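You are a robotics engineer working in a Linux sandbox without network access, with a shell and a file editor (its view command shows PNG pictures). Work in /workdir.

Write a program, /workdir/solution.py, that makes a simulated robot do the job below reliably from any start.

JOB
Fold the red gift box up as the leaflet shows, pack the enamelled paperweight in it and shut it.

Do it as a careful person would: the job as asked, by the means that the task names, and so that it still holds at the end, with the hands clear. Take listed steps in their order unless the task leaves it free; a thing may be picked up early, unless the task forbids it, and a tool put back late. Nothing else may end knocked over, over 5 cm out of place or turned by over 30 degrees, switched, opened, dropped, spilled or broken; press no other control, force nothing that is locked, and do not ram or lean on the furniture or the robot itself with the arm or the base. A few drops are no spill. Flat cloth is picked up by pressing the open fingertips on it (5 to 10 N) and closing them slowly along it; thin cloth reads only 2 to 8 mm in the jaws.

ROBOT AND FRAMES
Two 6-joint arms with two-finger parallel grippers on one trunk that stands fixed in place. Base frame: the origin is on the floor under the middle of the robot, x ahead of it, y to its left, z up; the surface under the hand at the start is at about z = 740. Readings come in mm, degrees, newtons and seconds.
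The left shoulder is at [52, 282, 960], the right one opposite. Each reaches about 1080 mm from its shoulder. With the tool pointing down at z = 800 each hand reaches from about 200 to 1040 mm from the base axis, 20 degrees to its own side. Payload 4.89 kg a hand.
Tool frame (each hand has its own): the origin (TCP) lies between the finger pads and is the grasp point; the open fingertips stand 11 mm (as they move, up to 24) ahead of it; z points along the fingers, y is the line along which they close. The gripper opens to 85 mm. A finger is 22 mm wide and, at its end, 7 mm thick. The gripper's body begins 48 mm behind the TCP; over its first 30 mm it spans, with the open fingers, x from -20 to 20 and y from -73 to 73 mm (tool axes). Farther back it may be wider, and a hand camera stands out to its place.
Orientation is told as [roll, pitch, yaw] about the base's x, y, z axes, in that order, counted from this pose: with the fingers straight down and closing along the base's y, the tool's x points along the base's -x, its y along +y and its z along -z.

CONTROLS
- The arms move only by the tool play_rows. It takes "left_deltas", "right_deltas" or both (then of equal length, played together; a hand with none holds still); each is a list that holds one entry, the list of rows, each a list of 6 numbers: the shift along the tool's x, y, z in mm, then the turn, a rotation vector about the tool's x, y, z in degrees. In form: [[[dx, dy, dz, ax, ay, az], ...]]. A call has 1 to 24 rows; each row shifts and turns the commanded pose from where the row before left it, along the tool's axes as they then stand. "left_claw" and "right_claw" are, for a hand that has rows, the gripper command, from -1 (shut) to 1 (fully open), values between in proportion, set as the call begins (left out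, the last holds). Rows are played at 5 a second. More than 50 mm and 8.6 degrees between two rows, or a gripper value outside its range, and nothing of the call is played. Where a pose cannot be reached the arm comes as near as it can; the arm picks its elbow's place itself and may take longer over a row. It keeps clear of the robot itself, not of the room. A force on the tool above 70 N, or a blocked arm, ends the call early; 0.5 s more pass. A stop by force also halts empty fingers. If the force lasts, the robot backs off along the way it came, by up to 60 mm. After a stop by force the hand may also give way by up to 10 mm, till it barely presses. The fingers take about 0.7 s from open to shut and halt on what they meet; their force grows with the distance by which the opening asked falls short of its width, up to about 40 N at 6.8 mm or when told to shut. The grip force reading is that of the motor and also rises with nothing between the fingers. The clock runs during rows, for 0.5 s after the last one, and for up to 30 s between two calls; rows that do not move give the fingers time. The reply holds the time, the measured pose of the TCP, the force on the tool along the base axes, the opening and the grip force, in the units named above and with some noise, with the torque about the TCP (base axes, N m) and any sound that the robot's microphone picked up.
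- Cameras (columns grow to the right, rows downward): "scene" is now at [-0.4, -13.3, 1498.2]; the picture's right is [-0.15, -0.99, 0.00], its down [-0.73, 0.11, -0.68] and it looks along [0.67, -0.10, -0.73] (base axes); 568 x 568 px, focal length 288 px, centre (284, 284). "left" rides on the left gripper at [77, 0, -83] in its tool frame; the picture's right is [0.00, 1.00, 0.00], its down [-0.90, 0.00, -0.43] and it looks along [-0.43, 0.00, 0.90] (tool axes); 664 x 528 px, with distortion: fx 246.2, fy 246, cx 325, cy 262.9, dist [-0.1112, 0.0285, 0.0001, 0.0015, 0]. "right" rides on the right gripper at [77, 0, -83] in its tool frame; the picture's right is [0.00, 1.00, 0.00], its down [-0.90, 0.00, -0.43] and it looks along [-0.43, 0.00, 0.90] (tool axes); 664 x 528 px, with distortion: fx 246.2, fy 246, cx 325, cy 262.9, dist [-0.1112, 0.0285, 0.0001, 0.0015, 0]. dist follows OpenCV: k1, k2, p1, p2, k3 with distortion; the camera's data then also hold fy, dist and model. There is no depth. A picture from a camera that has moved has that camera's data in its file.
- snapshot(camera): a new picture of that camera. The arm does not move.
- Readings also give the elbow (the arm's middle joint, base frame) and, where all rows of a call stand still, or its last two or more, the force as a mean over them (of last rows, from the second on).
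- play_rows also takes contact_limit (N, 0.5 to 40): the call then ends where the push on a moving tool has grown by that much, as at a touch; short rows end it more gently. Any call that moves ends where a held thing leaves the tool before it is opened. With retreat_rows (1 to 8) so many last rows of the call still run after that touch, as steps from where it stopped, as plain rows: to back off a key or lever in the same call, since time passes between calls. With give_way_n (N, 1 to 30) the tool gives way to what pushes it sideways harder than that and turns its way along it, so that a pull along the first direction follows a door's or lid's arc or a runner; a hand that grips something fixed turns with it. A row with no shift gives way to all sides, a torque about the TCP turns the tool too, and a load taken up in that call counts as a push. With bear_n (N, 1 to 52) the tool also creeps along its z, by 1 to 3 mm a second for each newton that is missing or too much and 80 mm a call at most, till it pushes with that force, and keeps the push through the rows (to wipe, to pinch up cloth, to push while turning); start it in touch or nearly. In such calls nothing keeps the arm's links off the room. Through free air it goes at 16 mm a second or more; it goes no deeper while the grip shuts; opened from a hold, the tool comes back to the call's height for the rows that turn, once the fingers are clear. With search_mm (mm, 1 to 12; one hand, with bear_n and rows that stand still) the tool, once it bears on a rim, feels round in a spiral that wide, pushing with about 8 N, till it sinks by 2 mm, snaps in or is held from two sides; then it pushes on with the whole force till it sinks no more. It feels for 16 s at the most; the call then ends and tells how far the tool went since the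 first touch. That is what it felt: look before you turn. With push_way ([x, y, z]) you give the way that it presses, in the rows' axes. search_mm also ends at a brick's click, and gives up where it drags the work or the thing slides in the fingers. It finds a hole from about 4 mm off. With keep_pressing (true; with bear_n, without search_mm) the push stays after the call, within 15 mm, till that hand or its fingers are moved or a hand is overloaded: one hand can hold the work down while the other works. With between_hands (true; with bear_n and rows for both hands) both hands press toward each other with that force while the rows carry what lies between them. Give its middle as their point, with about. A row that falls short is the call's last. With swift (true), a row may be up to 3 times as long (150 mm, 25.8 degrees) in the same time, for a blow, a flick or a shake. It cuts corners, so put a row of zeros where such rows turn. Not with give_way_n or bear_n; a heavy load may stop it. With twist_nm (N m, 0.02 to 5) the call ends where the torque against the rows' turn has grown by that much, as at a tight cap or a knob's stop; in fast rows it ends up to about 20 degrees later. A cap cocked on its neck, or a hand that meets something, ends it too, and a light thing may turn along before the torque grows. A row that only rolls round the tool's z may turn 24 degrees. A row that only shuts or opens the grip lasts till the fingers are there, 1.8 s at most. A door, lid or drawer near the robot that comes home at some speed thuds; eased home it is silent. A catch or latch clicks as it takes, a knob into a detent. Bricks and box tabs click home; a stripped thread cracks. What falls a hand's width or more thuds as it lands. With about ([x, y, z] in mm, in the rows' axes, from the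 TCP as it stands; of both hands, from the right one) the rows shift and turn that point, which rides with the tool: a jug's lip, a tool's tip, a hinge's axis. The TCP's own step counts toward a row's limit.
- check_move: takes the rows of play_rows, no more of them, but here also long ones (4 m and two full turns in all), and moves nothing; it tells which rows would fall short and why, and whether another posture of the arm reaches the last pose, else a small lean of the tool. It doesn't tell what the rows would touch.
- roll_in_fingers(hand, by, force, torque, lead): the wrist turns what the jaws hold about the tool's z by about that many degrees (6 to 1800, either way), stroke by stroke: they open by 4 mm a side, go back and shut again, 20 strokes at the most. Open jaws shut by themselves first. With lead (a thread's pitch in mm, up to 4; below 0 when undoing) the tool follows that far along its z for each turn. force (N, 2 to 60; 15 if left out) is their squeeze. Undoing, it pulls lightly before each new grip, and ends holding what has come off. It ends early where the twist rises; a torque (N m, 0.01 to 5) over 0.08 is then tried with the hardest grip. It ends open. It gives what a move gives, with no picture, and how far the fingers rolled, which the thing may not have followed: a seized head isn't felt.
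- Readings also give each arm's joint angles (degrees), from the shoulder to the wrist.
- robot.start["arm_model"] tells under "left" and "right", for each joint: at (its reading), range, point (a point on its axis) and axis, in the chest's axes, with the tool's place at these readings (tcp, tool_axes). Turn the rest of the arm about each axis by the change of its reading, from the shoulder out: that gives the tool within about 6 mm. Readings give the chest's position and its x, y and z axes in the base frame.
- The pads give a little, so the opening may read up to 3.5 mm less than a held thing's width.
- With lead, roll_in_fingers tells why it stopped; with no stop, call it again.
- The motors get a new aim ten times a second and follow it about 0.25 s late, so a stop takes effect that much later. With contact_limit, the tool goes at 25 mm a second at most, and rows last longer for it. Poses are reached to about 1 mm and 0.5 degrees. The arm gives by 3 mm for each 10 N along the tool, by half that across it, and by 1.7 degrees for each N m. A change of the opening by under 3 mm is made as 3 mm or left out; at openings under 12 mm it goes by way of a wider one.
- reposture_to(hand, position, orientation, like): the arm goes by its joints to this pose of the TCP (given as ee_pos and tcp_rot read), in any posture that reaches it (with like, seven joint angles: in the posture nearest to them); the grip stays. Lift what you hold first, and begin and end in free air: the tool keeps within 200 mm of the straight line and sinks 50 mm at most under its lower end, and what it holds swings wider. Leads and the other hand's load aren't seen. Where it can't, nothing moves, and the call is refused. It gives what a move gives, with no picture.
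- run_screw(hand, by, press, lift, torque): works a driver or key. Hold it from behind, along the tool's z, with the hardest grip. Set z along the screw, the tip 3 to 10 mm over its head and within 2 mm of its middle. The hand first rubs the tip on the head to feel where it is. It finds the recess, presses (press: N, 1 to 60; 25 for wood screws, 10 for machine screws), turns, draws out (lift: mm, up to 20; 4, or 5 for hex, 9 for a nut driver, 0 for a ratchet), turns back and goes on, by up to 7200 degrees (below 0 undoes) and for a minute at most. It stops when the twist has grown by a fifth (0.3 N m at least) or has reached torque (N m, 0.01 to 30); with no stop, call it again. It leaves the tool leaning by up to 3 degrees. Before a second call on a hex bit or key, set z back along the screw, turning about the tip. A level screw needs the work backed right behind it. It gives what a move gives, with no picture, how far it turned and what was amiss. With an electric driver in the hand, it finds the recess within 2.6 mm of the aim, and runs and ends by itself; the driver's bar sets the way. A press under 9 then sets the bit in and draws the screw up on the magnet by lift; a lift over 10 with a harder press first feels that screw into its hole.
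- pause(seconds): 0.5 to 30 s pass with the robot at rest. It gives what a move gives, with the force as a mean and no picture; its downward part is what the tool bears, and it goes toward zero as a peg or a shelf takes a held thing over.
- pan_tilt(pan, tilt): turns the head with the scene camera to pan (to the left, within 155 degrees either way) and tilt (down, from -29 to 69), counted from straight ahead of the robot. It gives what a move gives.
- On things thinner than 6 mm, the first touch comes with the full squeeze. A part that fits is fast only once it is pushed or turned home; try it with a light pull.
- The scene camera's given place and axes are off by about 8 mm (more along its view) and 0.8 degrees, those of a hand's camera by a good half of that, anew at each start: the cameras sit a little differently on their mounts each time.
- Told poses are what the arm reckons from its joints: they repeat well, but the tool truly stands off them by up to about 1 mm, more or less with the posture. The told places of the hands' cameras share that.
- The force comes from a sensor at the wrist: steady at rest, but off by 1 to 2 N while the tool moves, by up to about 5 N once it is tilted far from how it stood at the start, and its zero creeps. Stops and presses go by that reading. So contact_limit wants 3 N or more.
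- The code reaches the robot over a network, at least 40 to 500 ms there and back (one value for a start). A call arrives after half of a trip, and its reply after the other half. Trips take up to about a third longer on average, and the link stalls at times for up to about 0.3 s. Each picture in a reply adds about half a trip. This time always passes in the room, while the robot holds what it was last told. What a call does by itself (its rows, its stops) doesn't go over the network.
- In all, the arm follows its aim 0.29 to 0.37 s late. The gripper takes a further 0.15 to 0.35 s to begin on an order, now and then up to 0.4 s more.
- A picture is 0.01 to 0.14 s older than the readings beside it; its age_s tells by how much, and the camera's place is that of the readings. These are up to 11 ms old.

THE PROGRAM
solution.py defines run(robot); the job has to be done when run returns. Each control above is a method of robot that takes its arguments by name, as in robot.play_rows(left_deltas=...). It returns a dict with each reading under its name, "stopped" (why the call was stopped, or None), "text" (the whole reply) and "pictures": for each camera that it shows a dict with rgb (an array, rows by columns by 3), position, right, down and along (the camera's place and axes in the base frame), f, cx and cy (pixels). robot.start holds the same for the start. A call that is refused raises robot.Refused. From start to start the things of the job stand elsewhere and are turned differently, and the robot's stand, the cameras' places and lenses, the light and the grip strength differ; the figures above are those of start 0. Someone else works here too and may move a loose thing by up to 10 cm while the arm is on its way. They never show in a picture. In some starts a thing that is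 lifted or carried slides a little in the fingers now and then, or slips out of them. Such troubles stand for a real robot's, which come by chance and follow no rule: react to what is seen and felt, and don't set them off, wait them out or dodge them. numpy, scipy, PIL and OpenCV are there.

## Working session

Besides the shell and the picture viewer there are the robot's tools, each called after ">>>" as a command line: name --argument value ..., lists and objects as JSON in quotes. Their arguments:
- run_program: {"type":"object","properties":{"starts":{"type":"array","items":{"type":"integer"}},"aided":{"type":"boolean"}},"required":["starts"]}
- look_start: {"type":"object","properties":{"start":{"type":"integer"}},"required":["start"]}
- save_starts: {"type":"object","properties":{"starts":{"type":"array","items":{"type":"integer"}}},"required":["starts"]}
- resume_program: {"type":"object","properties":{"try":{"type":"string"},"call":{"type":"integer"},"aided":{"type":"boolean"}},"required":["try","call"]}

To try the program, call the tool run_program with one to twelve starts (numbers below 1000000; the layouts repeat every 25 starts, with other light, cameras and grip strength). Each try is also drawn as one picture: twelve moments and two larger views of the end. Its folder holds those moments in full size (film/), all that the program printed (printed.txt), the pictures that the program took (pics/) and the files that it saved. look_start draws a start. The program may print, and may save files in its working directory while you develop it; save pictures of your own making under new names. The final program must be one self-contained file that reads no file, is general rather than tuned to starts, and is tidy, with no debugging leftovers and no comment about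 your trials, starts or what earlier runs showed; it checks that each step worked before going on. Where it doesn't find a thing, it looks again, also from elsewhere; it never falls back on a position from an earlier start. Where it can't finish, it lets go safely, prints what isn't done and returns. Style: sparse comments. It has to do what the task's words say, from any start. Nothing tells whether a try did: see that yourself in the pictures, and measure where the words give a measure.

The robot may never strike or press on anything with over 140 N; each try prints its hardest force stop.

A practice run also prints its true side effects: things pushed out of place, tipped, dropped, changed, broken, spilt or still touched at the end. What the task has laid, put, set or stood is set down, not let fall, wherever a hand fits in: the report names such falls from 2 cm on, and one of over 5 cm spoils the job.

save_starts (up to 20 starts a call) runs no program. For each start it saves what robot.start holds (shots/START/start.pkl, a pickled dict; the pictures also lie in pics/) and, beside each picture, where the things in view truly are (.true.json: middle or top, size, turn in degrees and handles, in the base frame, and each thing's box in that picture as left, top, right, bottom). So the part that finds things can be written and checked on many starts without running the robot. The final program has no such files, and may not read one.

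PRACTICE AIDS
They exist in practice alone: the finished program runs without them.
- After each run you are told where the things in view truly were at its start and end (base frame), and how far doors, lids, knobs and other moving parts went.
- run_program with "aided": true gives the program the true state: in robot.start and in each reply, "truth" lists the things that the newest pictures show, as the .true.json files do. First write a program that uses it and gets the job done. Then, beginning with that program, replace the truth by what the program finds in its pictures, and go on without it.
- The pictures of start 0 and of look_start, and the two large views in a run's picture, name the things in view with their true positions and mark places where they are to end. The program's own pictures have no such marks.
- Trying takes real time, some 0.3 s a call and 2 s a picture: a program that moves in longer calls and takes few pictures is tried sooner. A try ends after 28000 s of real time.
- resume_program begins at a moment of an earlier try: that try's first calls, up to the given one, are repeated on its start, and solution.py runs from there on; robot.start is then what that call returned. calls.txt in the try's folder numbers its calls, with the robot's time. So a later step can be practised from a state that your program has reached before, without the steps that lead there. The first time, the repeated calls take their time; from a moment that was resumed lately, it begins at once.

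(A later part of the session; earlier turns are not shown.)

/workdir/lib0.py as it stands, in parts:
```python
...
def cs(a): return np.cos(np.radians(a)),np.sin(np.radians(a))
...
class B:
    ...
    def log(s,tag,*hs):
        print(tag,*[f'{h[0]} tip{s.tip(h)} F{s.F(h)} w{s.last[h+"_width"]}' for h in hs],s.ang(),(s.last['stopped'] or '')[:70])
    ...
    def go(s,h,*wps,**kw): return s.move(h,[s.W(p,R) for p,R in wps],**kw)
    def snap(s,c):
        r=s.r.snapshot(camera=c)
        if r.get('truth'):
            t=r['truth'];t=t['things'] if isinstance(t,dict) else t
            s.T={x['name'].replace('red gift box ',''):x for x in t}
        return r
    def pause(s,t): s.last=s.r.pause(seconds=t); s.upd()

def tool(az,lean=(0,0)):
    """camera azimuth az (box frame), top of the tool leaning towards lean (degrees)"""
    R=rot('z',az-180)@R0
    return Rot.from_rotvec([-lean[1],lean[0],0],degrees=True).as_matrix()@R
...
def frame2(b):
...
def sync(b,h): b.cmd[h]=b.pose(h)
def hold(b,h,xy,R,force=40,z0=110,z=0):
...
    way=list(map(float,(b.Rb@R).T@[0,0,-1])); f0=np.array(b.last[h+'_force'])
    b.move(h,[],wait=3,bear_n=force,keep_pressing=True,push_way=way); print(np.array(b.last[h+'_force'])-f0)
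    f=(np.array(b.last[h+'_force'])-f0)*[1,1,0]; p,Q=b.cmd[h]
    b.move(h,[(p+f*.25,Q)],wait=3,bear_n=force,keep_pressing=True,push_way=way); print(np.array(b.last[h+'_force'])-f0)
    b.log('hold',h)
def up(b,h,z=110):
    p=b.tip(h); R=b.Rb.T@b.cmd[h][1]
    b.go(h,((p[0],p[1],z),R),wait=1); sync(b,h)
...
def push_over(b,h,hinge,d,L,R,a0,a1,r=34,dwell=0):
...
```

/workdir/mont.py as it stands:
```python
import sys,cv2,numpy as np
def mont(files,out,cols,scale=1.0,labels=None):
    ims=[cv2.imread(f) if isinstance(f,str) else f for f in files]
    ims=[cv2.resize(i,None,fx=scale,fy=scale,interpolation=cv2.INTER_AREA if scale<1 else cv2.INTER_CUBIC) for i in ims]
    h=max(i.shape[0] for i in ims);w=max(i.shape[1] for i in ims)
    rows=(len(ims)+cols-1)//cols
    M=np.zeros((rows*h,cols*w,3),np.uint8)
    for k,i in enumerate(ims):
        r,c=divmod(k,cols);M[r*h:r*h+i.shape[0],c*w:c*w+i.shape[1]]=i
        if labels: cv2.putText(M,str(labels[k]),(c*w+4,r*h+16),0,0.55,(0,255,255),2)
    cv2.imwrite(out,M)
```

```bash
cd /workdir && cat > exp.py <<'E'
def run(robot):
    b=B(robot); b.HIDE=('ear','side','top','inner','front','wing'); b.snap('scene'); frame2(b)
    R=tool(90); h='left'
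    at=lambda y,z:((0,y+11,z),R)
    def arc(a,r,dz):
        c,s=cs(a); return at(56.5+r*c,max(3.5,r*s-dz))
    b.go(h,arc(56,158,0),arc(40,160,0),arc(20,163,18),arc(12,158,25),step=20); b.log('back',h)
    for a in (12,18,26,35,45,60,75,90):
        b.go(h,arc(a,145,25),step=10); b.log(f'arc{a}',h)
    b.go(h,at(35,118),at(15,112),step=10); b.log('more',h); b.pause(20); b.log('more',h)
    b.go(h,at(60,120),at(120,105),at(160,80),step=20); b.log('rel',h)
    up(b,'right',110)
    hold(b,'right',(0,-58),tool(-90,(0,-30)),force=25,z0=110,z=46)
    b.log('held',h)
    for a in (60,75,90): b.go(h,arc(a,145,25),step=10); b.log(f'arc{a}',h)
    for a in (105,120,135,150,158,164,170,175,180,184):
        c,s=cs(a); b.go(h,at(56.5+85*c+1.35*s+3,44.5+85*s-1.35*c),step=8); b.log(f'lid{a}',h)
    b.snap('right')
E
cat lib0.py exp.py > solution.py
```

```text
(no output)
```

>>> resume_program --try "028_start11" --call 202 --aided true

```text
start 11: the program ran to its end; ended at 508 s after 32 calls; force stops 0; side effects: gift front is still touched; gift roll is still touched; gift lid is still touched; picture: runs/029_start11/film.png
truly, at the start (base frame, mm): red gift box middle [495.0, 101.0, 741.0], turned -11.0 degrees; enamelled paperweight middle [499.0, -238.0, 751.0], turned 11.0 degrees; red gift box inside top [496.0, 102.0, 743.0], turned -11.0 degrees; red gift box right back ear middle [621.0, 156.0, 741.0], turned to 0.0 degrees (shut 90.0, open 0.0); red gift box back wall middle [510.0, 178.0, 741.0], turned to -0.0 degrees (shut 90.0, open 0.0); red gift box right lid wing middle [625.0, 233.0, 741.0], turned to 0.0 degrees (shut 90.0, open 0.0); red gift box right side middle [607.0, 80.0, 741.0], turned to 0.0 degrees (shut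 90.0, open 0.0); red gift box lid middle [523.0, 249.0, 741.0], turned to -0.0 degrees (shut 90.0, open 0.0); red gift box lid flap middle [536.0, 317.0, 741.0], turned to 0.0 degrees (shut 90.0, open 0.0); red gift box right front ear middle [592.0, 1.0, 741.0], turned to -0.0 degrees (shut 90.0, open 0.0); red gift box front wall middle [481.0, 24.0, 741.0], turned to -0.0 degrees (shut 90.0, open 0.0); red gift box left back ear middle [399.0, 198.0, 741.0], turned to 0.0 degrees (shut 90.0, open 0.0); red gift box left lid wing middle [423.0, 271.0, 741.0], turned to 0.0 degrees (shut 90.0, open 0.0); red gift box wall top middle [476.0, -1.0, 741.0], turned to -0.0 degrees (shut 90.0, open 0.0); red gift box left side middle [384.0, 122.0, 741.0], turned to 0.0 degrees (shut 90.0, open 0.0); red gift box inner wall middle [472.0, -25.0, 741.0], turned to -0.0 degrees (shut 90.0, open 0.0)
truly, at the end (base frame, mm): red gift box middle [502.0, 98.0, 741.0], turned -11.0 degrees; enamelled paperweight middle [499.0, -238.0, 751.0], turned 11.0 degrees; red gift box inside top [502.0, 99.0, 743.0], turned -11.0 degrees; red gift box wall top middle [492.0, 46.0, 785.0], turned to 85.8 degrees (shut 90.0, open 0.0); red gift box lid middle [503.0, 102.0, 781.0], turned to 93.2 degrees (shut 90.0, open 0.0); red gift box front wall middle [491.0, 42.0, 763.0], turned to 90.1 degrees (shut 90.0, open 0.0); red gift box inner wall middle [492.0, 49.0, 764.0], turned to 93.2 degrees (shut 90.0, open 0.0); red gift box lid flap middle [494.0, 55.0, 761.0], turned to 97.9 degrees (shut 90.0, open 0.0); red gift box back wall middle [513.0, 153.0, 763.0], turned to 90.7 degrees (shut 90.0, open 0.0); red gift box left lid wing middle [418.0, 118.0, 765.0], turned to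 91.8 degrees (shut 90.0, open 0.0); red gift box right lid wing middle [588.0, 84.0, 765.0], turned to 91.6 degrees (shut 90.0, open 0.0); red gift box left side middle [413.0, 116.0, 763.0], turned to 91.4 degrees (shut 90.0, open 0.0); red gift box right side middle [592.0, 80.0, 763.0], turned to 89.8 degrees (shut 90.0, open 0.0); box leaflet middle [872.0, 4.0, 873.0], turned -91.0 degrees
truly, parts that move: red gift box right back ear turns from 90 (shut) to 0 (open) degrees: 0 at the start, 0 to 113 on the way, 93.9 at the end; red gift box back wall turns from 90 (shut) to 0 (open) degrees: -0 at the start, -0 to 91.6 on the way, 90.7 at the end; red gift box right lid wing turns from 90 (shut) to 0 (open) degrees: 0 at the start, 0 to 91.7 on the way, 91.6 at the end; red gift box right side turns from 90 (shut) to 0 (open) degrees: 0 at the start, 0 to 89.8 on the way, 89.8 at the end; red gift box lid turns from 90 (shut) to 0 (open) degrees: -0 at the start, -0 to 93.2 on the way, 93.2 at the end; red gift box lid flap turns from 90 (shut) to 0 (open) degrees: 0 at the start, 0 to 106.3 on the way, 97.9 at the end; red gift box right front ear turns from 90 (shut) to 0 (open) degrees: -0 at the start, -0 to -0 on the way, -0 at the end; red gift box front wall turns from 90 (shut) to 0 (open) degrees: -0 at the start, -0 to 90.6 on the way, 90.1 at the end
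1.   5.1  0.9] w0.0 bw=10 lid=6 lf=98 | [501 101 741] -11 t0 
arc18 l tip[  0.4 205.2  19.2] F[0.5 1.5 0.1] w0.0 bw=14 lid=8 lf=98 | [501 101 741] -11 t0 
arc26 l tip[  0.2 196.8  37.8] F[-0.3  0.3 -1. ] w0.0 bw=20 lid=11 lf=98 | [501 101 741] -11 t0 
arc35 l tip[  0.5 185.9  57.5] F[ 0.3  0.5 -0.6] w0.0 bw=26 lid=14 lf=98 | [501 101 741] -11 t0 
arc45 l tip[  0.4 170.   77. ] F[-0.2  0.5 -0.9] w0.0 bw=34 lid=17 lf=98 | [501 101 741] -11 t0 
arc60 l tip[  0.3 139.5 100.4] F[-0.5  0.4 -0.9] w0.0 bw=46 lid=20 lf=98 | [501 101 741] -11 t0 
arc75 l tip[  0.5 105.2 114.7] F[-0.1  0.5 -0.8] w0.0 bw=61 lid=21 lf=98 | [501 101 741] -11 t0 
arc90 l tip[  0.   67.8 119.8] F[-0.1  0.8 -1. ] w0.0 bw=79 lid=19 lf=98 | [501 101 741] -11 t0 
more l tip[  0.   37.2 115.4] F[-5.  36.   9.4] w0.0 bw=92 lid=21 lf=88 | [501 100 741] -11 t0 
more l tip[  0.9  35.3 115.9] F[-2.1 32.   9.8] w0.0 bw=92 lid=20 lf=91 | [502  97 741] -11 t0 
rel l tip[  0.1 170.6  79.5] F[-0.  -0.8 -0.7] w0.0 bw=50 lid=9 lf=98 | [502  97 741] -11 t0 
[-3.8 -2.3 20.8]
[-2.8 -1.9 25.6]
hold r tip[  0.3 -58.2  46.1] F[-4.1 -2.3 25.2] w0.0 bw=50 lid=9 lf=98 | [502  97 742] -11 t0 
held l tip[  0.3 170.6  79.3] F[-0.4 -0.5 -0.5] w0.0 bw=50 lid=9 lf=98 | [502  97 742] -11 t0 
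arc60 l tip[ -0.2 139.4  99.7] F[-0.4 -0.2 -0.6] w0.0 bw=53 lid=9 lf=98 | [502  98 742] -11 t0 
arc75 l tip[  0.8 104.5 114.3] F[-0.4 -0.1 -0.7] w0.0 bw=67 lid=10 lf=98 | [502  98 742] -11 t0 
arc90 l tip[  0.6  67.  119.2] F[-0.5  0.1 -0.8] w0.0 bw=81 lid=12 lf=98 | [502  98 742] -11 t1 
lid105 l tip[  0.   49.2 126. ] F[-0.2  0.6 -0.7] w0.0 bw=88 lid=13 lf=98 | [502  98 743] -11 t1 
lid120 l tip[  0.2  28.9 118.4] F[0.2 0.6 1. ] w0.0 bw=91 lid=25 lf=98 | [502  98 742] -11 t1 
lid135 l tip[  0.4  11.  105.8] F[0.4 1.2 1. ] w0.0 bw=91 lid=41 lf=98 | [502  98 742] -11 t1 
lid150 l tip[ 0.6 -2.5 88.2] F[0.4 1.1 0.6] w0.0 bw=91 lid=57 lf=98 | [502  98 742] -11 t1 
lid158 l tip[ 0.3 -7.7 78.5] F[-1.7  1.6  2.6] w0.0 bw=91 lid=65 lf=101 | [502  98 742] -11 t0 
lid164 l tip[  0.3 -11.2  69.3] F[0.4 0.7 0.9] w0.0 bw=91 lid=72 lf=102 | [502  98 742] -11 t0 
lid170 l tip[  0.4 -13.2  60.7] F[-0.   0.6  2.1] w0.0 bw=91 lid=78 lf=102 | [502  98 742] -11 t0 
lid175 l tip[  0.3 -13.9  53.7] F[0.1 1.5 3.3] w0.0 bw=90 lid=84 lf=105 | [502  98 741] -11 t0 
lid180 l tip[  0.1 -15.5  46.2] F[-0.2 -0.   1.6] w0.0 bw=91 lid=89 lf=98 | [502  98 741] -11 t0 
lid184 l tip[  0.6 -15.4  41.7] F[-2.1  0.3  6.5] w0.0 bw=91 lid=93 lf=98 | [502  98 741] -11 t0
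```

```bash
cd /workdir && tail -2 runs/029_start11/calls.txt; cat > exp.py <<'E'
def run(robot):
    b=B(robot); b.HIDE=('ear','side','top','inner','front','wing'); b.snap('scene'); frame2(b)
    R=tool(90); h='left'
    for z in (44,47,52,60,80,130):
        b.go(h,((0,-15,z),R),step=6,wait=2); b.log(f'up{z}',h)
    b.go(h,((0,200,200),R)); up(b,'right',130); b.go('right',((0,-130,110),tool(-90,(0,-20))),claw=1); b.snap('right'); b.log('off')
    b.pause(30); b.log('30s'); b.pause(30); b.log('60s'); b.snap('right')
E
cat lib0.py exp.py > solution.py
```

```text
233 507.1 s play_rows
234 507.3 s snapshot
```

>>> resume_program --try "029_start11" --call 233 --aided true

```text
start 11: the program ran to its end; ended at 586 s after 14 calls; force stops 0; side effects: none; picture: runs/030_start11/film.png
truly, at the start (base frame, mm): red gift box middle [495.0, 101.0, 741.0], turned -11.0 degrees; enamelled paperweight middle [499.0, -238.0, 751.0], turned 11.0 degrees; red gift box inside top [496.0, 102.0, 743.0], turned -11.0 degrees; red gift box right back ear middle [621.0, 156.0, 741.0], turned to 0.0 degrees (shut 90.0, open 0.0); red gift box back wall middle [510.0, 178.0, 741.0], turned to -0.0 degrees (shut 90.0, open 0.0); red gift box right lid wing middle [625.0, 233.0, 741.0], turned to 0.0 degrees (shut 90.0, open 0.0); red gift box right side middle [607.0, 80.0, 741.0], turned to 0.0 degrees (shut 90.0, open 0.0); red gift box lid middle [523.0, 249.0, 741.0], turned to -0.0 degrees (shut 90.0, open 0.0); red gift box lid flap middle [536.0, 317.0, 741.0], turned to 0.0 degrees (shut 90.0, open 0.0); red gift box right front ear middle [592.0, 1.0, 741.0], turned to -0.0 degrees (shut 90.0, open 0.0); red gift box front wall middle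 [481.0, 24.0, 741.0], turned to -0.0 degrees (shut 90.0, open 0.0); red gift box left back ear middle [399.0, 198.0, 741.0], turned to 0.0 degrees (shut 90.0, open 0.0); red gift box left lid wing middle [423.0, 271.0, 741.0], turned to 0.0 degrees (shut 90.0, open 0.0); red gift box wall top middle [476.0, -1.0, 741.0], turned to -0.0 degrees (shut 90.0, open 0.0); red gift box left side middle [384.0, 122.0, 741.0], turned to 0.0 degrees (shut 90.0, open 0.0); red gift box inner wall middle [472.0, -25.0, 741.0], turned to -0.0 degrees (shut 90.0, open 0.0)
truly, at the end (base frame, mm): red gift box middle [502.0, 98.0, 741.0], turned -11.0 degrees; enamelled paperweight middle [499.0, -238.0, 751.0], turned 11.0 degrees; red gift box inside top [503.0, 100.0, 743.0], turned -11.0 degrees; red gift box wall top middle [492.0, 46.0, 785.0], turned to 85.9 degrees (shut 90.0, open 0.0); red gift box front wall middle [491.0, 42.0, 763.0], turned to 89.3 degrees (shut 90.0, open 0.0); red gift box lid flap middle [510.0, 138.0, 868.0], turned to 97.8 degrees (shut 90.0, open 0.0); red gift box lid middle [516.0, 166.0, 825.0], turned to 52.5 degrees (shut 90.0, open 0.0); red gift box right side middle [592.0, 80.0, 763.0], turned to 89.8 degrees (shut 90.0, open 0.0); red gift box left side middle [413.0, 116.0, 763.0], turned to 91.4 degrees (shut 90.0, open 0.0); red gift box right lid wing middle [598.0, 134.0, 824.0], turned to 91.6 degrees (shut 90.0, open 0.0); red gift box left lid wing middle [428.0, 168.0, 824.0], turned to 91.8 degrees (shut 90.0, open 0.0); red gift box left back ear middle [447.0, 163.0, 762.0], turned to 91.2 degrees (shut 90.0, open 0.0); red gift box right back ear middle [579.0, 138.0, 763.0], turned to 88.4 degrees (shut 90.0, open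 0.0); red gift box back wall middle [516.0, 167.0, 759.0], turned to 52.3 degrees (shut 90.0, open 0.0); box leaflet middle [872.0, 4.0, 873.0], turned -91.0 degrees
truly, parts that move: red gift box right back ear turns from 90 (shut) to 0 (open) degrees: 0 at the start, 0 to 113 on the way, 88.4 at the end; red gift box back wall turns from 90 (shut) to 0 (open) degrees: -0 at the start, -0 to 91.6 on the way, 52.3 at the end; red gift box right lid wing turns from 90 (shut) to 0 (open) degrees: 0 at the start, 0 to 91.7 on the way, 91.6 at the end; red gift box right side turns from 90 (shut) to 0 (open) degrees: 0 at the start, 0 to 89.8 on the way, 89.8 at the end; red gift box lid turns from 90 (shut) to 0 (open) degrees: -0 at the start, -0 to 93.2 on the way, 52.5 at the end; red gift box lid flap turns from 90 (shut) to 0 (open) degrees: 0 at the start, 0 to 105.1 on the way, 97.8 at the end; red gift box right front ear turns from 90 (shut) to 0 (open) degrees: -0 at the start, -0 to -0 on the way, -0 at the end; red gift box front wall turns from 90 (shut) to 0 (open) degrees: -0 at the start, -0 to 90.6 on the way, 89.3 at the end
up44 l tip[ -0.6 -14.4  42. ] F[-0.8  1.9 -0.7] w0.0 bw=91 lid=93 lf=98 | [502  98 741] -11 t0 
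up47 l tip[  0.2 -14.5  44.9] F[ 0.2  0.9 -0.4] w0.0 bw=90 lid=91 lf=98 | [502  98 741] -11 t0 
up52 l tip[ -0.3 -14.5  49.6] F[-0.1  0.9 -0.9] w0.0 bw=90 lid=88 lf=98 | [502  98 742] -11 t0 
up60 l tip[ -0.1 -14.7  57.7] F[-0.3 -0.3 -0.3] w0.0 bw=89 lid=83 lf=98 | [502  98 741] -11 t0 
up80 l tip[ -0.3 -14.7  77.7] F[-0.6 -0.3 -0.2] w0.0 bw=85 lid=75 lf=98 | [502  98 742] -11 t0 
up130 l tip[  0.1 -14.4 127.9] F[-0.6 -0.6 -0.6] w0.0 bw=52 lid=52 lf=98 | [502  98 741] -11 t0 
off bw=52 lid=52 lf=98 | [502  98 741] -11 t0 
30s bw=52 lid=52 lf=98 | [502  98 741] -11 t0 
60s bw=52 lid=52 lf=98 | [502  98 741] -11 t0
```

```bash
cd /workdir && sed -n '146,162p' runs/026_start11/calls.txt | tr '\n' ';'; cat >> lib0.py <<'E'
def backwall(b,h,R):
    at=lambda y,z:((0,y+11,z),R)
    def arc(a,r,dz):
        c,s=cs(a); return at(56.5+r*c,max(3.5,r*s-dz))
    lift_edge(b,h,(0,56.5),(0,1),147.5,R,top=56,N=13,back=False)
    b.go(h,arc(56,158,0),arc(40,160,0),arc(20,163,18),arc(12,158,25),step=20); b.log('back',h)
    b.go(h,*[arc(a,145,25) for a in (12,15,18,22,26,35,45,52,60,68,75,82,90)],at(45,119),step=15); b.log('more',h); b.pause(8)
    b.go(h,at(60,120),at(120,105),at(160,80),step=20); b.log('rel',h)
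def pack(b):
    h='right'; t=b.T['enamelled paperweight']; p=b.Rb.T@(np.array(t['centre'])-b.o); R=tool(180+(t['yaw']-b.yaw+90)%180-90)
    b.go(h,((*p[:2],130),R),((*p[:2],30),R),claw=.7,wait=1); sync(b,h)
    b.go(h,((*p[:2],4),R),step=10,wait=2); b.log('at',h); b.go(h,((*p[:2],4),R),claw=-1,wait=5); b.log('grip',h)
    b.go(h,((*p[:2],75),R),step=20,wait=3); b.log('lift',h); print(b.last['right_mean force'])
    R=tool(180); b.go(h,((0,0,75),R),((0,0,20),R),step=25); b.go(h,((0,0,6),R),step=3,wait=2); b.log('set',h)
    b.go(h,((0,0,6),R),claw=60/42.5-1,wait=4); b.go(h,((0,0,110),R)); b.log('out',h)
E
cat > exp.py <<'E'
def run(robot):
    b=B(robot); b.HIDE=('ear','side','top','inner','front'); b.snap('scene'); frame2(b)
    R=tool(90)
    push_over(b,'left',(0,203),(0,1),35.5,R,20,103,r=28,dwell=5)
    up(b,'left',130); b.go('left',((-150,230,130),tool(180)))
    up(b,'right',110)
    hold(b,'right',(25,160),tool(-50,(18,-18))); b.snap('scene'); frame2(b)
    R=tool(180)
    lift_edge(b,'left',(-87,164),(-1,0),35.5,R)
    push_over(b,'left',(-87,164),(-1,0),35.5,R,20,160,r=28,dwell=3)
    up(b,'left',130); up(b,'right',110); b.go('left',((-60,260,130),tool(90)))
    hold(b,'right',(0,-25),tool(-90,(0,-30))); b.snap('scene'); frame2(b)
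    backwall(b,'left',tool(90)); b.go('left',((0,230,120),tool(90,(0,20))))
    up(b,'right',130); b.snap('scene'); frame2(b); pack(b); b.snap('right')
E
cat lib0.py exp.py > solution.py
```

```text
146 324.5 s play_rows;147 326.0 s play_rows;148 327.7 s play_rows;149 327.9 s snapshot;150 330.2 s play_rows;151 332.3 s play_rows;152 334.0 s play_rows;153 335.3 s play_rows;154 336.6 s play_rows;155 337.9 s play_rows;156 339.2 s play_rows;157 340.6 s play_rows;158 341.9 s play_rows;159 345.6 s play_rows;160 347.3 s play_rows;161 352.8 s play_rows;162 358.6 s pause;
```

```bash
cd /workdir && cat lib0.py && echo ------------- && cat exp.py && cat last.sh show.py && ls runs | tail -5
```

```text
import numpy as np, cv2, pickle, os
from scipy.spatial.transform import Rotation as Rot, Slerp
np.set_printoptions(precision=1,suppress=True,linewidth=200)
R0=np.diag([-1.,1.,-1.])
def rpy(r): return Rot.from_euler('xyz',r,degrees=True).as_matrix()@R0
def to_rpy(R): return Rot.from_matrix(R@R0).as_euler('xyz',degrees=True)
def rot(ax,a): return Rot.from_euler(ax,a,degrees=True).as_matrix()
def cs(a): return np.cos(np.radians(a)),np.sin(np.radians(a))
TIP=24.
class B:
    def __init__(s,robot):
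        s.r=robot; s.last=robot.start
        s.cmd={h:s.pose(h) for h in('left','right')}
        s.T={}; s.upd()
    def upd(s):
        t=s.last.get('truth')
        if t:
            t=t['things'] if isinstance(t,dict) else t
            s.T={x['name'].replace('red gift box ',''):x for x in t}
    def frame(s):
        b=s.T['red gift box']; s.o=np.array([b['centre'][0],b['centre'][1],740.]); s.yaw=b['yaw']; s.Rb=rot('z',s.yaw)
    def ang(s):
        b=s.T.get('red gift box',{})
        return ' '.join(f"{''.join(w[0] for w in n.split()) if ' ' in n else n}={t['now']:.0f}" for n,t in sorted(s.T.items()) if 'now' in t and abs(t['now'])>0.5 and not any(k in n for k in s.HIDE))+f" | {np.array(b.get('centre',[0]),int)} {b.get('yaw',0):.0f} t{b.get('tilt')}"
    def pose(s,h): return np.array(s.last[h+'_ee_pos'],float),rpy(s.last[h+'_tcp_rot'])
    def W(s,p,R):
        Q=s.Rb@R
        return s.o+s.Rb@np.array(p,float)-TIP*Q[:,2],Q
    def tip(s,h):
        p,R=s.pose(h); return s.Rb.T@(p+TIP*R[:,2]-s.o)
    def F(s,h): return s.Rb.T@np.array(s.last[h+'_force'])
    HIDE=()
    def log(s,tag,*hs):
        print(tag,*[f'{h[0]} tip{s.tip(h)} F{s.F(h)} w{s.last[h+"_width"]}' for h in hs],s.ang(),(s.last['stopped'] or '')[:70])
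    def rows(s,h,wps,step=45,ang=8):
        p,R=s.cmd[h]; out=[]
        for q,Q in wps:
            q=np.array(q,float)
            rv=Rot.from_matrix(R.T@Q).as_rotvec(degrees=True)
            n=max(1,int(np.ceil(max(np.linalg.norm(q-p)/step,np.linalg.norm(rv)/ang))))
            dR=Rot.from_rotvec(rv/n,degrees=True).as_matrix(); d=(q-p)/n
            for i in range(n):
                out.append(list(map(float,np.r_[R.T@d,rv/n]))); R=R@dR
            p=q
        return out,(p,R)
    def move(s,h,wps,step=45,ang=8,claw=None,wait=0,**kw):
        rows,end=s.rows(h,wps,step,ang); rows+=[[0.]*6]*wait
        for i in range(0,len(rows),24):
            a={h+'_deltas':[rows[i:i+24]]}
            if claw is not None: a[h+'_claw']=claw
            s.last=s.r.play_rows(**a,**kw); s.upd()
            if s.last['stopped']:
                end=s.pose(h)
                if 'contact_limit' not in kw: print('STOP',s.last['stopped'])
                break
        extra=[l for l in s.last['text'].split('\n') if not l.startswith(('stops so','clock','left_','right_','chest','head','left j','right j','stopped'))]
        if extra: print('TEXT',extra)
        s.cmd[h]=end
        if 'bear_n' in kw or 'give_way_n' in kw: s.cmd[h]=s.pose(h)
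        return s.last
    def go(s,h,*wps,**kw): return s.move(h,[s.W(p,R) for p,R in wps],**kw)
    def snap(s,c):
        r=s.r.snapshot(camera=c)
        if r.get('truth'):
            t=r['truth'];t=t['things'] if isinstance(t,dict) else t
            s.T={x['name'].replace('red gift box ',''):x for x in t}
        return r
    def pause(s,t): s.last=s.r.pause(seconds=t); s.upd()

def tool(az,lean=(0,0)):
    """camera azimuth az (box frame), top of the tool leaning towards lean (degrees)"""
    R=rot('z',az-180)@R0
    return Rot.from_rotvec([-lean[1],lean[0],0],degrees=True).as_matrix()@R
PIV={'left side':(-91.5,0),'right side':(91.5,0),'front wall':(0,-56.5),'back wall':(0,56.5)}
def frame2(b):
    t=b.T['red gift box']; b.frame()
    P=[(0,0)];Q=[t['centre'][:2]]
    for n,p in PIV.items():
        if n in b.T: P.append(p);Q.append(b.T[n]['pivot'][:2])
    P=np.array(P,float);Q=np.array(Q,float)
    a=[np.radians(t['yaw'])]
    if len(P)>2:
        H=(P-P.mean(0)).T@(Q-Q.mean(0)); a.append(np.arctan2(H[0,1]-H[1,0],H[0,0]+H[1,1]))
    b.yaw=np.degrees(np.angle(np.exp(1j*np.array(a)).sum())); b.Rb=rot('z',b.yaw)
    b.o[:2]=(Q-P@b.Rb[:2,:2].T).mean(0)
def sync(b,h): b.cmd[h]=b.pose(h)
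def hold(b,h,xy,R,force=40,z0=110,z=0):
    b.go(h,((*xy,z0),R),((*xy,18+z),R),claw=-1)
    b.go(h,((*xy,9+z),R),step=4)
    way=list(map(float,(b.Rb@R).T@[0,0,-1])); f0=np.array(b.last[h+'_force'])
    b.move(h,[],wait=3,bear_n=force,keep_pressing=True,push_way=way); print(np.array(b.last[h+'_force'])-f0)
    f=(np.array(b.last[h+'_force'])-f0)*[1,1,0]; p,Q=b.cmd[h]
    b.move(h,[(p+f*.25,Q)],wait=3,bear_n=force,keep_pressing=True,push_way=way); print(np.array(b.last[h+'_force'])-f0)
    b.log('hold',h)
def up(b,h,z=110):
    p=b.tip(h); R=b.Rb.T@b.cmd[h][1]
    b.go(h,((p[0],p[1],z),R),wait=1); sync(b,h)
def lift_edge(b,h,hinge,d,L,R,top=50,N=15,z0=110,gap=1.0,back=True,off=11,arcL=None):
    hinge=np.array([*hinge,0.]);d=np.array([*d,0.]);Z=np.array([0,0,1.])
    at=lambda u,z:(hinge+d*(u+off)+Z*z,R)
    b.go(h,at(L+6,z0),at(L+6,12),claw=-1,wait=1); sync(b,h)
    b.go(h,at(L+6,-1.5),step=3.5,wait=2); zt=b.tip(h)[2]; b.log(' table',h)
    z=zt+gap+.3; u=L+2
    b.go(h,at(L+6,z),at(u,z),step=3,wait=1); f0=b.F(h)@d; f=0
    for i in range(10):
        z+=np.clip(zt+gap-b.tip(h)[2],-.7,.7)
        u-=np.clip((N-f)*.3,.5,2)
        b.go(h,at(u,z),wait=1); f=b.F(h)@d-f0; print(f'  [{f:.1f} z{b.tip(h)[2]-zt:.1f} fz{b.F(h)[2]:.1f}]',end='')
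        if f>N-1.5: break
    else: raise SystemExit
    print(); b.log(' pre',h)
    u0=u+f*.3-L; z-=gap
    def arc(a,N):
        c,s=cs(a); return at(u0+L*c+1.2*s-N*c*.3,z+L*s+1.2*(1-c)-N*s*.4+gap)
    b.go(h,*[arc(a,N) for a in np.arange(3.5,top+.1,3.5)]); b.log('lifted',h)
    c,s=cs(top)
    if back: b.go(h,at(L*c+8,L*s+8),at(L+7,L*s+8),at(L+7,4),wait=1); b.log('rel',h)
    return u0
def push_over(b,h,hinge,d,L,R,a0,a1,r=34,dwell=0):
    hinge=np.array([*hinge,0.]);d=np.array([*d,0.]);Z=np.array([0,0,1.])
    at=lambda u,z:(hinge+d*(u+11)+Z*z,R)
    def push(a):
        c,s=cs(a)
        if a<=90: return at((L-1)*c+s,max(1.4+(L-1)*s-(L-1-r),2))
        return at(r*c+1.35*s,1.4+r*s-1.35*c)
    b.go(h,*[push(a) for a in np.arange(a1,a0-7,-7.5)[::-1]],wait=2); b.log('over',h)
    if dwell: b.pause(dwell)
    b.go(h,*[push(a) for a in np.arange(a1,min(a1/2,75)-10,-15)]); b.log('back',h)
def ear(b,h,sx,sy):
    R=tool(-90 if h=='right' else 90)
    w=56.; f1=lambda x,y,z=12:((sx*(x+w/2),sy*y,z),R)     # x: pad face of the inner finger
    b.go(h,f1(124,92,110),claw=w/42.5-1)
    b.go(h,f1(124,92))
    b.go(h,f1(100,92),f1(80,88),f1(66,76),f1(60,64),f1(58,45),f1(58,30),step=10,wait=1); b.log('ear',h)
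    b.go(h,f1(93-w/2,26),wait=4,claw=-1); b.log('pinch',h); print(b.last[h+'_gripper_force'])
    b.pause(2)
    b.go(h,f1(93-w/2,26),wait=3,claw=w/42.5-1); 
    b.go(h,f1(93-w/2,26,110)); b.log('done',h)

def drag(b,h,o,yaw,at=(0,0),force=12,az=None):
    frame2(b); turn=(yaw-b.yaw+180)%360-180
    az=180-b.yaw-turn/2
    R=tool(az)
    b.go(h,((*at,130),R),claw=1); b.go(h,((*at,0),R)); b.go(h,((*at,-20),R),contact_limit=4,step=3)
    p=b.tip(h); p[2]-=force*.3
    b.go(h,(p,R),wait=2); b.log('press',h)
    o0,y0=b.o.copy(),b.yaw; wps=[]
    for t in np.linspace(0,1,int(max(abs(turn)/6,np.linalg.norm(np.array(o)-o0[:2])/20))+2)[1:]:
        b.o[:2]=o0[:2]+t*(np.array(o)-o0[:2]); b.Rb=rot('z',y0+t*turn); wps.append(b.W(p,R))
    b.move(h,wps,wait=1); b.log('dragged',h)
    up(b,h,130); frame2(b)
def park(b,h):
    up(b,h,130); s=1 if h=='left' else -1
    b.move(h,[([b.o[0]-30,b.o[1]+s*260,960],rpy([0,0,0]))])

def ear2(b,h,sx,sy,R,top=160,z=7,z0=70):
    def at(a,r=40):
        c,s=cs(a); e=np.array([-s,c]); n=np.array([-c,-s])
        hx=100 if a<80 else 94
        corner=np.array([hx,53.3])+r*e-1.35*n
        ctr=corner-np.array([11*np.clip(n[0]*4,-1,1),13*np.clip(n[1]*4,-1,1)])
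        return ((sx*ctr[0],sy*ctr[1],z),R)
    p=at(-48)[0]
    b.go(h,((p[0],p[1],z0),R),at(-48),claw=-1)
    b.go(h,*[at(a) for a in list(np.arange(-30,top-5,15))+[top]],wait=2); b.log('ear',h); b.pause(5)
    p=at(top)[0]
    b.go(h,((p[0]-sx*14,p[1]+sy*4,z),R),((p[0]-sx*26,p[1]+sy*12,z),R),((p[0]-sx*30,p[1]+sy*12,z0),R),step=15); b.log('done',h)

def nudge(b,h,sx,R):
    b.go(h,((sx*118,0,70),R),((sx*118,0,25),R),((sx*102.5,0,25),R),step=20,wait=8); b.log('nudge',h)
    b.go(h,((sx*118,0,25),R),((sx*118,0,70),R),step=20)

def f1at(y,z,w,lam,az=0):
    c,s=cs(lam); return ((0,y-w/2*c,z-w/2*s-1),tool(az,(0,-lam)))
def f2at(y,z,w,lam,az=0):
    c,s=cs(lam); t=tiplen(w)-TIP
    return ((0,y+w/2*c-t*s,z+w/2*s+t*c),tool(az,(0,-lam)))
def tiplen(w): return float(np.interp(w,[0,20,43,60,72,85],[24,24,23,20.3,17,11]))
def backwall(b,h,R):
    at=lambda y,z:((0,y+11,z),R)
    def arc(a,r,dz):
        c,s=cs(a); return at(56.5+r*c,max(3.5,r*s-dz))
    lift_edge(b,h,(0,56.5),(0,1),147.5,R,top=56,N=13,back=False)
    b.go(h,arc(56,158,0),arc(40,160,0),arc(20,163,18),arc(12,158,25),step=20); b.log('back',h)
    b.go(h,*[arc(a,145,25) for a in (12,15,18,22,26,35,45,52,60,68,75,82,90)],at(45,119),step=15); b.log('more',h); b.pause(8)
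    b.go(h,at(60,120),at(120,105),at(160,80),step=20); b.log('rel',h)
def pack(b):
    h='right'; t=b.T['enamelled paperweight']; p=b.Rb.T@(np.array(t['centre'])-b.o); R=tool(180+(t['yaw']-b.yaw+90)%180-90)
    b.go(h,((*p[:2],130),R),((*p[:2],30),R),claw=.7,wait=1); sync(b,h)
    b.go(h,((*p[:2],4),R),step=10,wait=2); b.log('at',h); b.go(h,((*p[:2],4),R),claw=-1,wait=5); b.log('grip',h)
    b.go(h,((*p[:2],75),R),step=20,wait=3); b.log('lift',h); print(b.last['right_mean force'])
    R=tool(180); b.go(h,((0,0,75),R),((0,0,20),R),step=25); b.go(h,((0,0,6),R),step=3,wait=2); b.log('set',h)
    b.go(h,((0,0,6),R),claw=60/42.5-1,wait=4); b.go(h,((0,0,110),R)); b.log('out',h)
-------------
def run(robot):
    b=B(robot); b.HIDE=('ear','side','top','inner','front'); b.snap('scene'); frame2(b)
    R=tool(90)
    push_over(b,'left',(0,203),(0,1),35.5,R,20,103,r=28,dwell=5)
    up(b,'left',130); b.go('left',((-150,230,130),tool(180)))
    up(b,'right',110)
    hold(b,'right',(25,160),tool(-50,(18,-18))); b.snap('scene'); frame2(b)
    R=tool(180)
    lift_edge(b,'left',(-87,164),(-1,0),35.5,R)
    push_over(b,'left',(-87,164),(-1,0),35.5,R,20,160,r=28,dwell=3)
    up(b,'left',130); up(b,'right',110); b.go('left',((-60,260,130),tool(90)))
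    hold(b,'right',(0,-25),tool(-90,(0,-30))); b.snap('scene'); frame2(b)
    backwall(b,'left',tool(90)); b.go('left',((0,230,120),tool(90,(0,20))))
    up(b,'right',130); b.snap('scene'); frame2(b); pack(b); b.snap('right')
cat $(ls -d /workdir/runs/* | tail -1)/printed.txt | cut -c1-${1:-170}
import sys,glob
from mont import *
d=sorted(glob.glob('/workdir/runs/*'))[-1] if sys.argv[1]=='-' else glob.glob(f'/workdir/runs/{sys.argv[1]}*')[0]
f=sorted(glob.glob(d+'/pics/*.png'))
sel=sys.argv[2] if len(sys.argv)>2 else '3:'
f=eval(f'f[{sel}]') if ':' in sel else [f[int(i)] for i in sel.split(',')]
cols=int(sys.argv[3]) if len(sys.argv)>3 else 3
sc=float(sys.argv[4]) if len(sys.argv)>4 else 0.8
mont(f,'/workdir/tmp/a.png',min(cols,len(f)),sc,[x.split('/')[-1][:-4] for x in f])
026_start11
027_start11
028_start11
029_start11
030_start11
```

>>> resume_program --try "026_start11" --call 160 --aided true

```text
start 11: the program ran to its end; ended at 439 s after 46 calls; force stops 0; side effects: gift flap is still touched; gift roll is still touched; picture: runs/031_start11/film.png
truly, at the start (base frame, mm): red gift box middle [495.0, 101.0, 741.0], turned -11.0 degrees; enamelled paperweight middle [499.0, -238.0, 751.0], turned 11.0 degrees; red gift box inside top [496.0, 102.0, 743.0], turned -11.0 degrees; red gift box right back ear middle [621.0, 156.0, 741.0], turned to 0.0 degrees (shut 90.0, open 0.0); red gift box back wall middle [510.0, 178.0, 741.0], turned to -0.0 degrees (shut 90.0, open 0.0); red gift box right lid wing middle [625.0, 233.0, 741.0], turned to 0.0 degrees (shut 90.0, open 0.0); red gift box right side middle [607.0, 80.0, 741.0], turned to 0.0 degrees (shut 90.0, open 0.0); red gift box lid middle [523.0, 249.0, 741.0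], turned to -0.0 degrees (shut 90.0, open 0.0); red gift box lid flap middle [536.0, 317.0, 741.0], turned to 0.0 degrees (shut 90.0, open 0.0); red gift box right front ear middle [592.0, 1.0, 741.0], turned to -0.0 degrees (shut 90.0, open 0.0); red gift box front wall middle [481.0, 24.0, 741.0], turned to -0.0 degrees (shut 90.0, open 0.0); red gift box left back ear middle [399.0, 198.0, 741.0], turned to 0.0 degrees (shut 90.0, open 0.0); red gift box left lid wing middle [423.0, 271.0, 741.0], turned to 0.0 degrees (shut 90.0, open 0.0); red gift box wall top middle [476.0, -1.0, 741.0], turned to -0.0 degrees (shut 90.0, open 0.0); red gift box left side middle [384.0, 122.0, 741.0], turned to 0.0 degrees (shut 90.0, open 0.0); red gift box inner wall middle [472.0, -25.0, 741.0], turned to -0.0 degrees (shut 90.0, open 0.0)
truly, at the end (base frame, mm): red gift box middle [500.0, 97.0, 741.0], turned -11.0 degrees; enamelled paperweight middle [499.0, -238.0, 751.0], turned 11.0 degrees; red gift box inside top [501.0, 99.0, 743.0], turned -11.0 degrees; red gift box wall top middle [490.0, 45.0, 784.0], turned to 94.7 degrees (shut 90.0, open 0.0); red gift box inner wall middle [491.0, 49.0, 763.0], turned to 84.3 degrees (shut 90.0, open 0.0); red gift box front wall middle [490.0, 42.0, 763.0], turned to 90.1 degrees (shut 90.0, open 0.0); red gift box lid flap middle [541.0, 313.0, 744.0], turned to 9.6 degrees (shut 90.0, open 0.0); red gift box lid middle [529.0, 246.0, 742.0], turned to -0.4 degrees (shut 90.0, open 0.0); red gift box left front ear middle [428.0, 57.0, 762.0], turned to 89.7 degrees (shut 90.0, open 0.0); red gift box right front ear middle [554.0, 33.0, 763.0], turned to 90.0 degrees (shut 90.0, open 0.0); red gift box left lid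 wing middle [444.0, 264.0, 757.0], turned to 91.4 degrees (shut 90.0, open 0.0); red gift box left side middle [411.0, 114.0, 763.0], turned to 91.6 degrees (shut 90.0, open 0.0); red gift box right lid wing middle [614.0, 232.0, 757.0], turned to 91.7 degrees (shut 90.0, open 0.0); red gift box right side middle [590.0, 80.0, 763.0], turned to 89.8 degrees (shut 90.0, open 0.0); red gift box left back ear middle [445.0, 160.0, 762.0], turned to 93.8 degrees (shut 90.0, open 0.0); red gift box right back ear middle [576.0, 135.0, 763.0], turned to 93.7 degrees (shut 90.0, open 0.0)
truly, parts that move: red gift box right back ear turns from 90 (shut) to 0 (open) degrees: 0 at the start, 0 to 93.9 on the way, 93.7 at the end; red gift box back wall turns from 90 (shut) to 0 (open) degrees: -0 at the start, -0.2 to 0.3 on the way, -0 at the end; red gift box right lid wing turns from 90 (shut) to 0 (open) degrees: 0 at the start, 0 to 158.4 on the way, 91.7 at the end; red gift box right side turns from 90 (shut) to 0 (open) degrees: 0 at the start, 0 to 89.8 on the way, 89.8 at the end; red gift box lid turns from 90 (shut) to 0 (open) degrees: -0 at the start, -0.4 to 0.2 on the way, -0.4 at the end; red gift box lid flap turns from 90 (shut) to 0 (open) degrees: 0 at the start, 0 to 99.3 on the way, 9.6 at the end; red gift box right front ear turns from 90 (shut) to 0 (open) degrees: -0 at the start, -0 to 90.1 on the way, 90 at the end; red gift box front wall turns from 90 (shut) to 0 (open) degrees: -0 at the start, -0 to 90.1 on the way, 90.1 at the end
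over l tip[  0.7 210.6  29.8] F[0.5 3.1 2.1] w0.0 llw=1 lf=99 rlw=92 | [500 101 742] -11 t0 
back l tip[  0.4 239.5  18.1] F[ 0.4 -0.9 -0.3] w0.0 llw=1 lf=57 rlw=92 | [500 101 742] -11 t0 
[-8.8 -6.3 32.1]
[-5.3 -2.6 40.1]
hold r tip[ 25.  159.8   7.1] F[-5.7 -4.8 39. ] w0.0 llw=1 lf=57 rlw=92 | [500 101 742] -11 t0 
 table l tip[-140.   163.3   -0.2] F[-0.5 -0.8  4.7] w0.0 llw=1 lf=57 rlw=92 | [500 101 742] -11 t0 
  [0.1 z1.3 fz-0.5]  [2.4 z0.5 fz-0.9]  [7.3 z0.6 fz-0.2]  [12.9 z0.5 fz0.6]  [15.2 z0.9 fz-0.3]
 pre l tip[-131.9  163.5    0.7] F[-15.3   1.8  -0.3] w0.0 llw=1 lf=57 rlw=92 | [500 101 742] -11 t0 
lifted l tip[-120.   163.5   26.8] F[-11.6   1.1   7. ] w0.0 llw=49 lf=57 rlw=92 | [501 101 742] -11 t0 
rel l tip[-139.7  163.3    3.1] F[ 0.4 -1.  -0.3] w0.0 llw=20 lf=57 rlw=92 | [501 101 742] -11 t0 
over l tip[-71.5 163.2  13.1] F[-1.1  0.6  2.4] w0.0 llw=158 lf=57 rlw=92 | [501 101 742] -11 t0 
back l tip[-109.3  162.7   27.6] F[ 0.2 -0.6 -1.1] w0.0 llw=91 lf=57 rlw=92 | [501 101 742] -11 t0 
[ 0.1  1.1 17. ]
[-0.2  1.1 19.2]
hold r tip[  1.  -24.5  18. ] F[-6.6  0.4 41.2] w0.0 llw=91 lf=57 rlw=92 | [500  97 741] -11 t0 
 table l tip[ -0.7 221.7   2.8] F[-4.3 -0.4 12. ] w0.0 llw=91 rlw=92 | [500  97 741] -11 t0 
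  [0.2 z1.0 fz1.1]  [0.6 z1.0 fz1.5]  [0.6 z1.0 fz1.1]  [0.9 z0.8 fz1.0]  [0.8 z0.9 fz1.0]  [0.4 z1.7 fz1.7]  [0.9 z1.1 fz2.5]  [0.3 z1.2 fz1.9]  [1.5 z0.7 fz3.3]  [0.5 z1.2 fz2.2]
```

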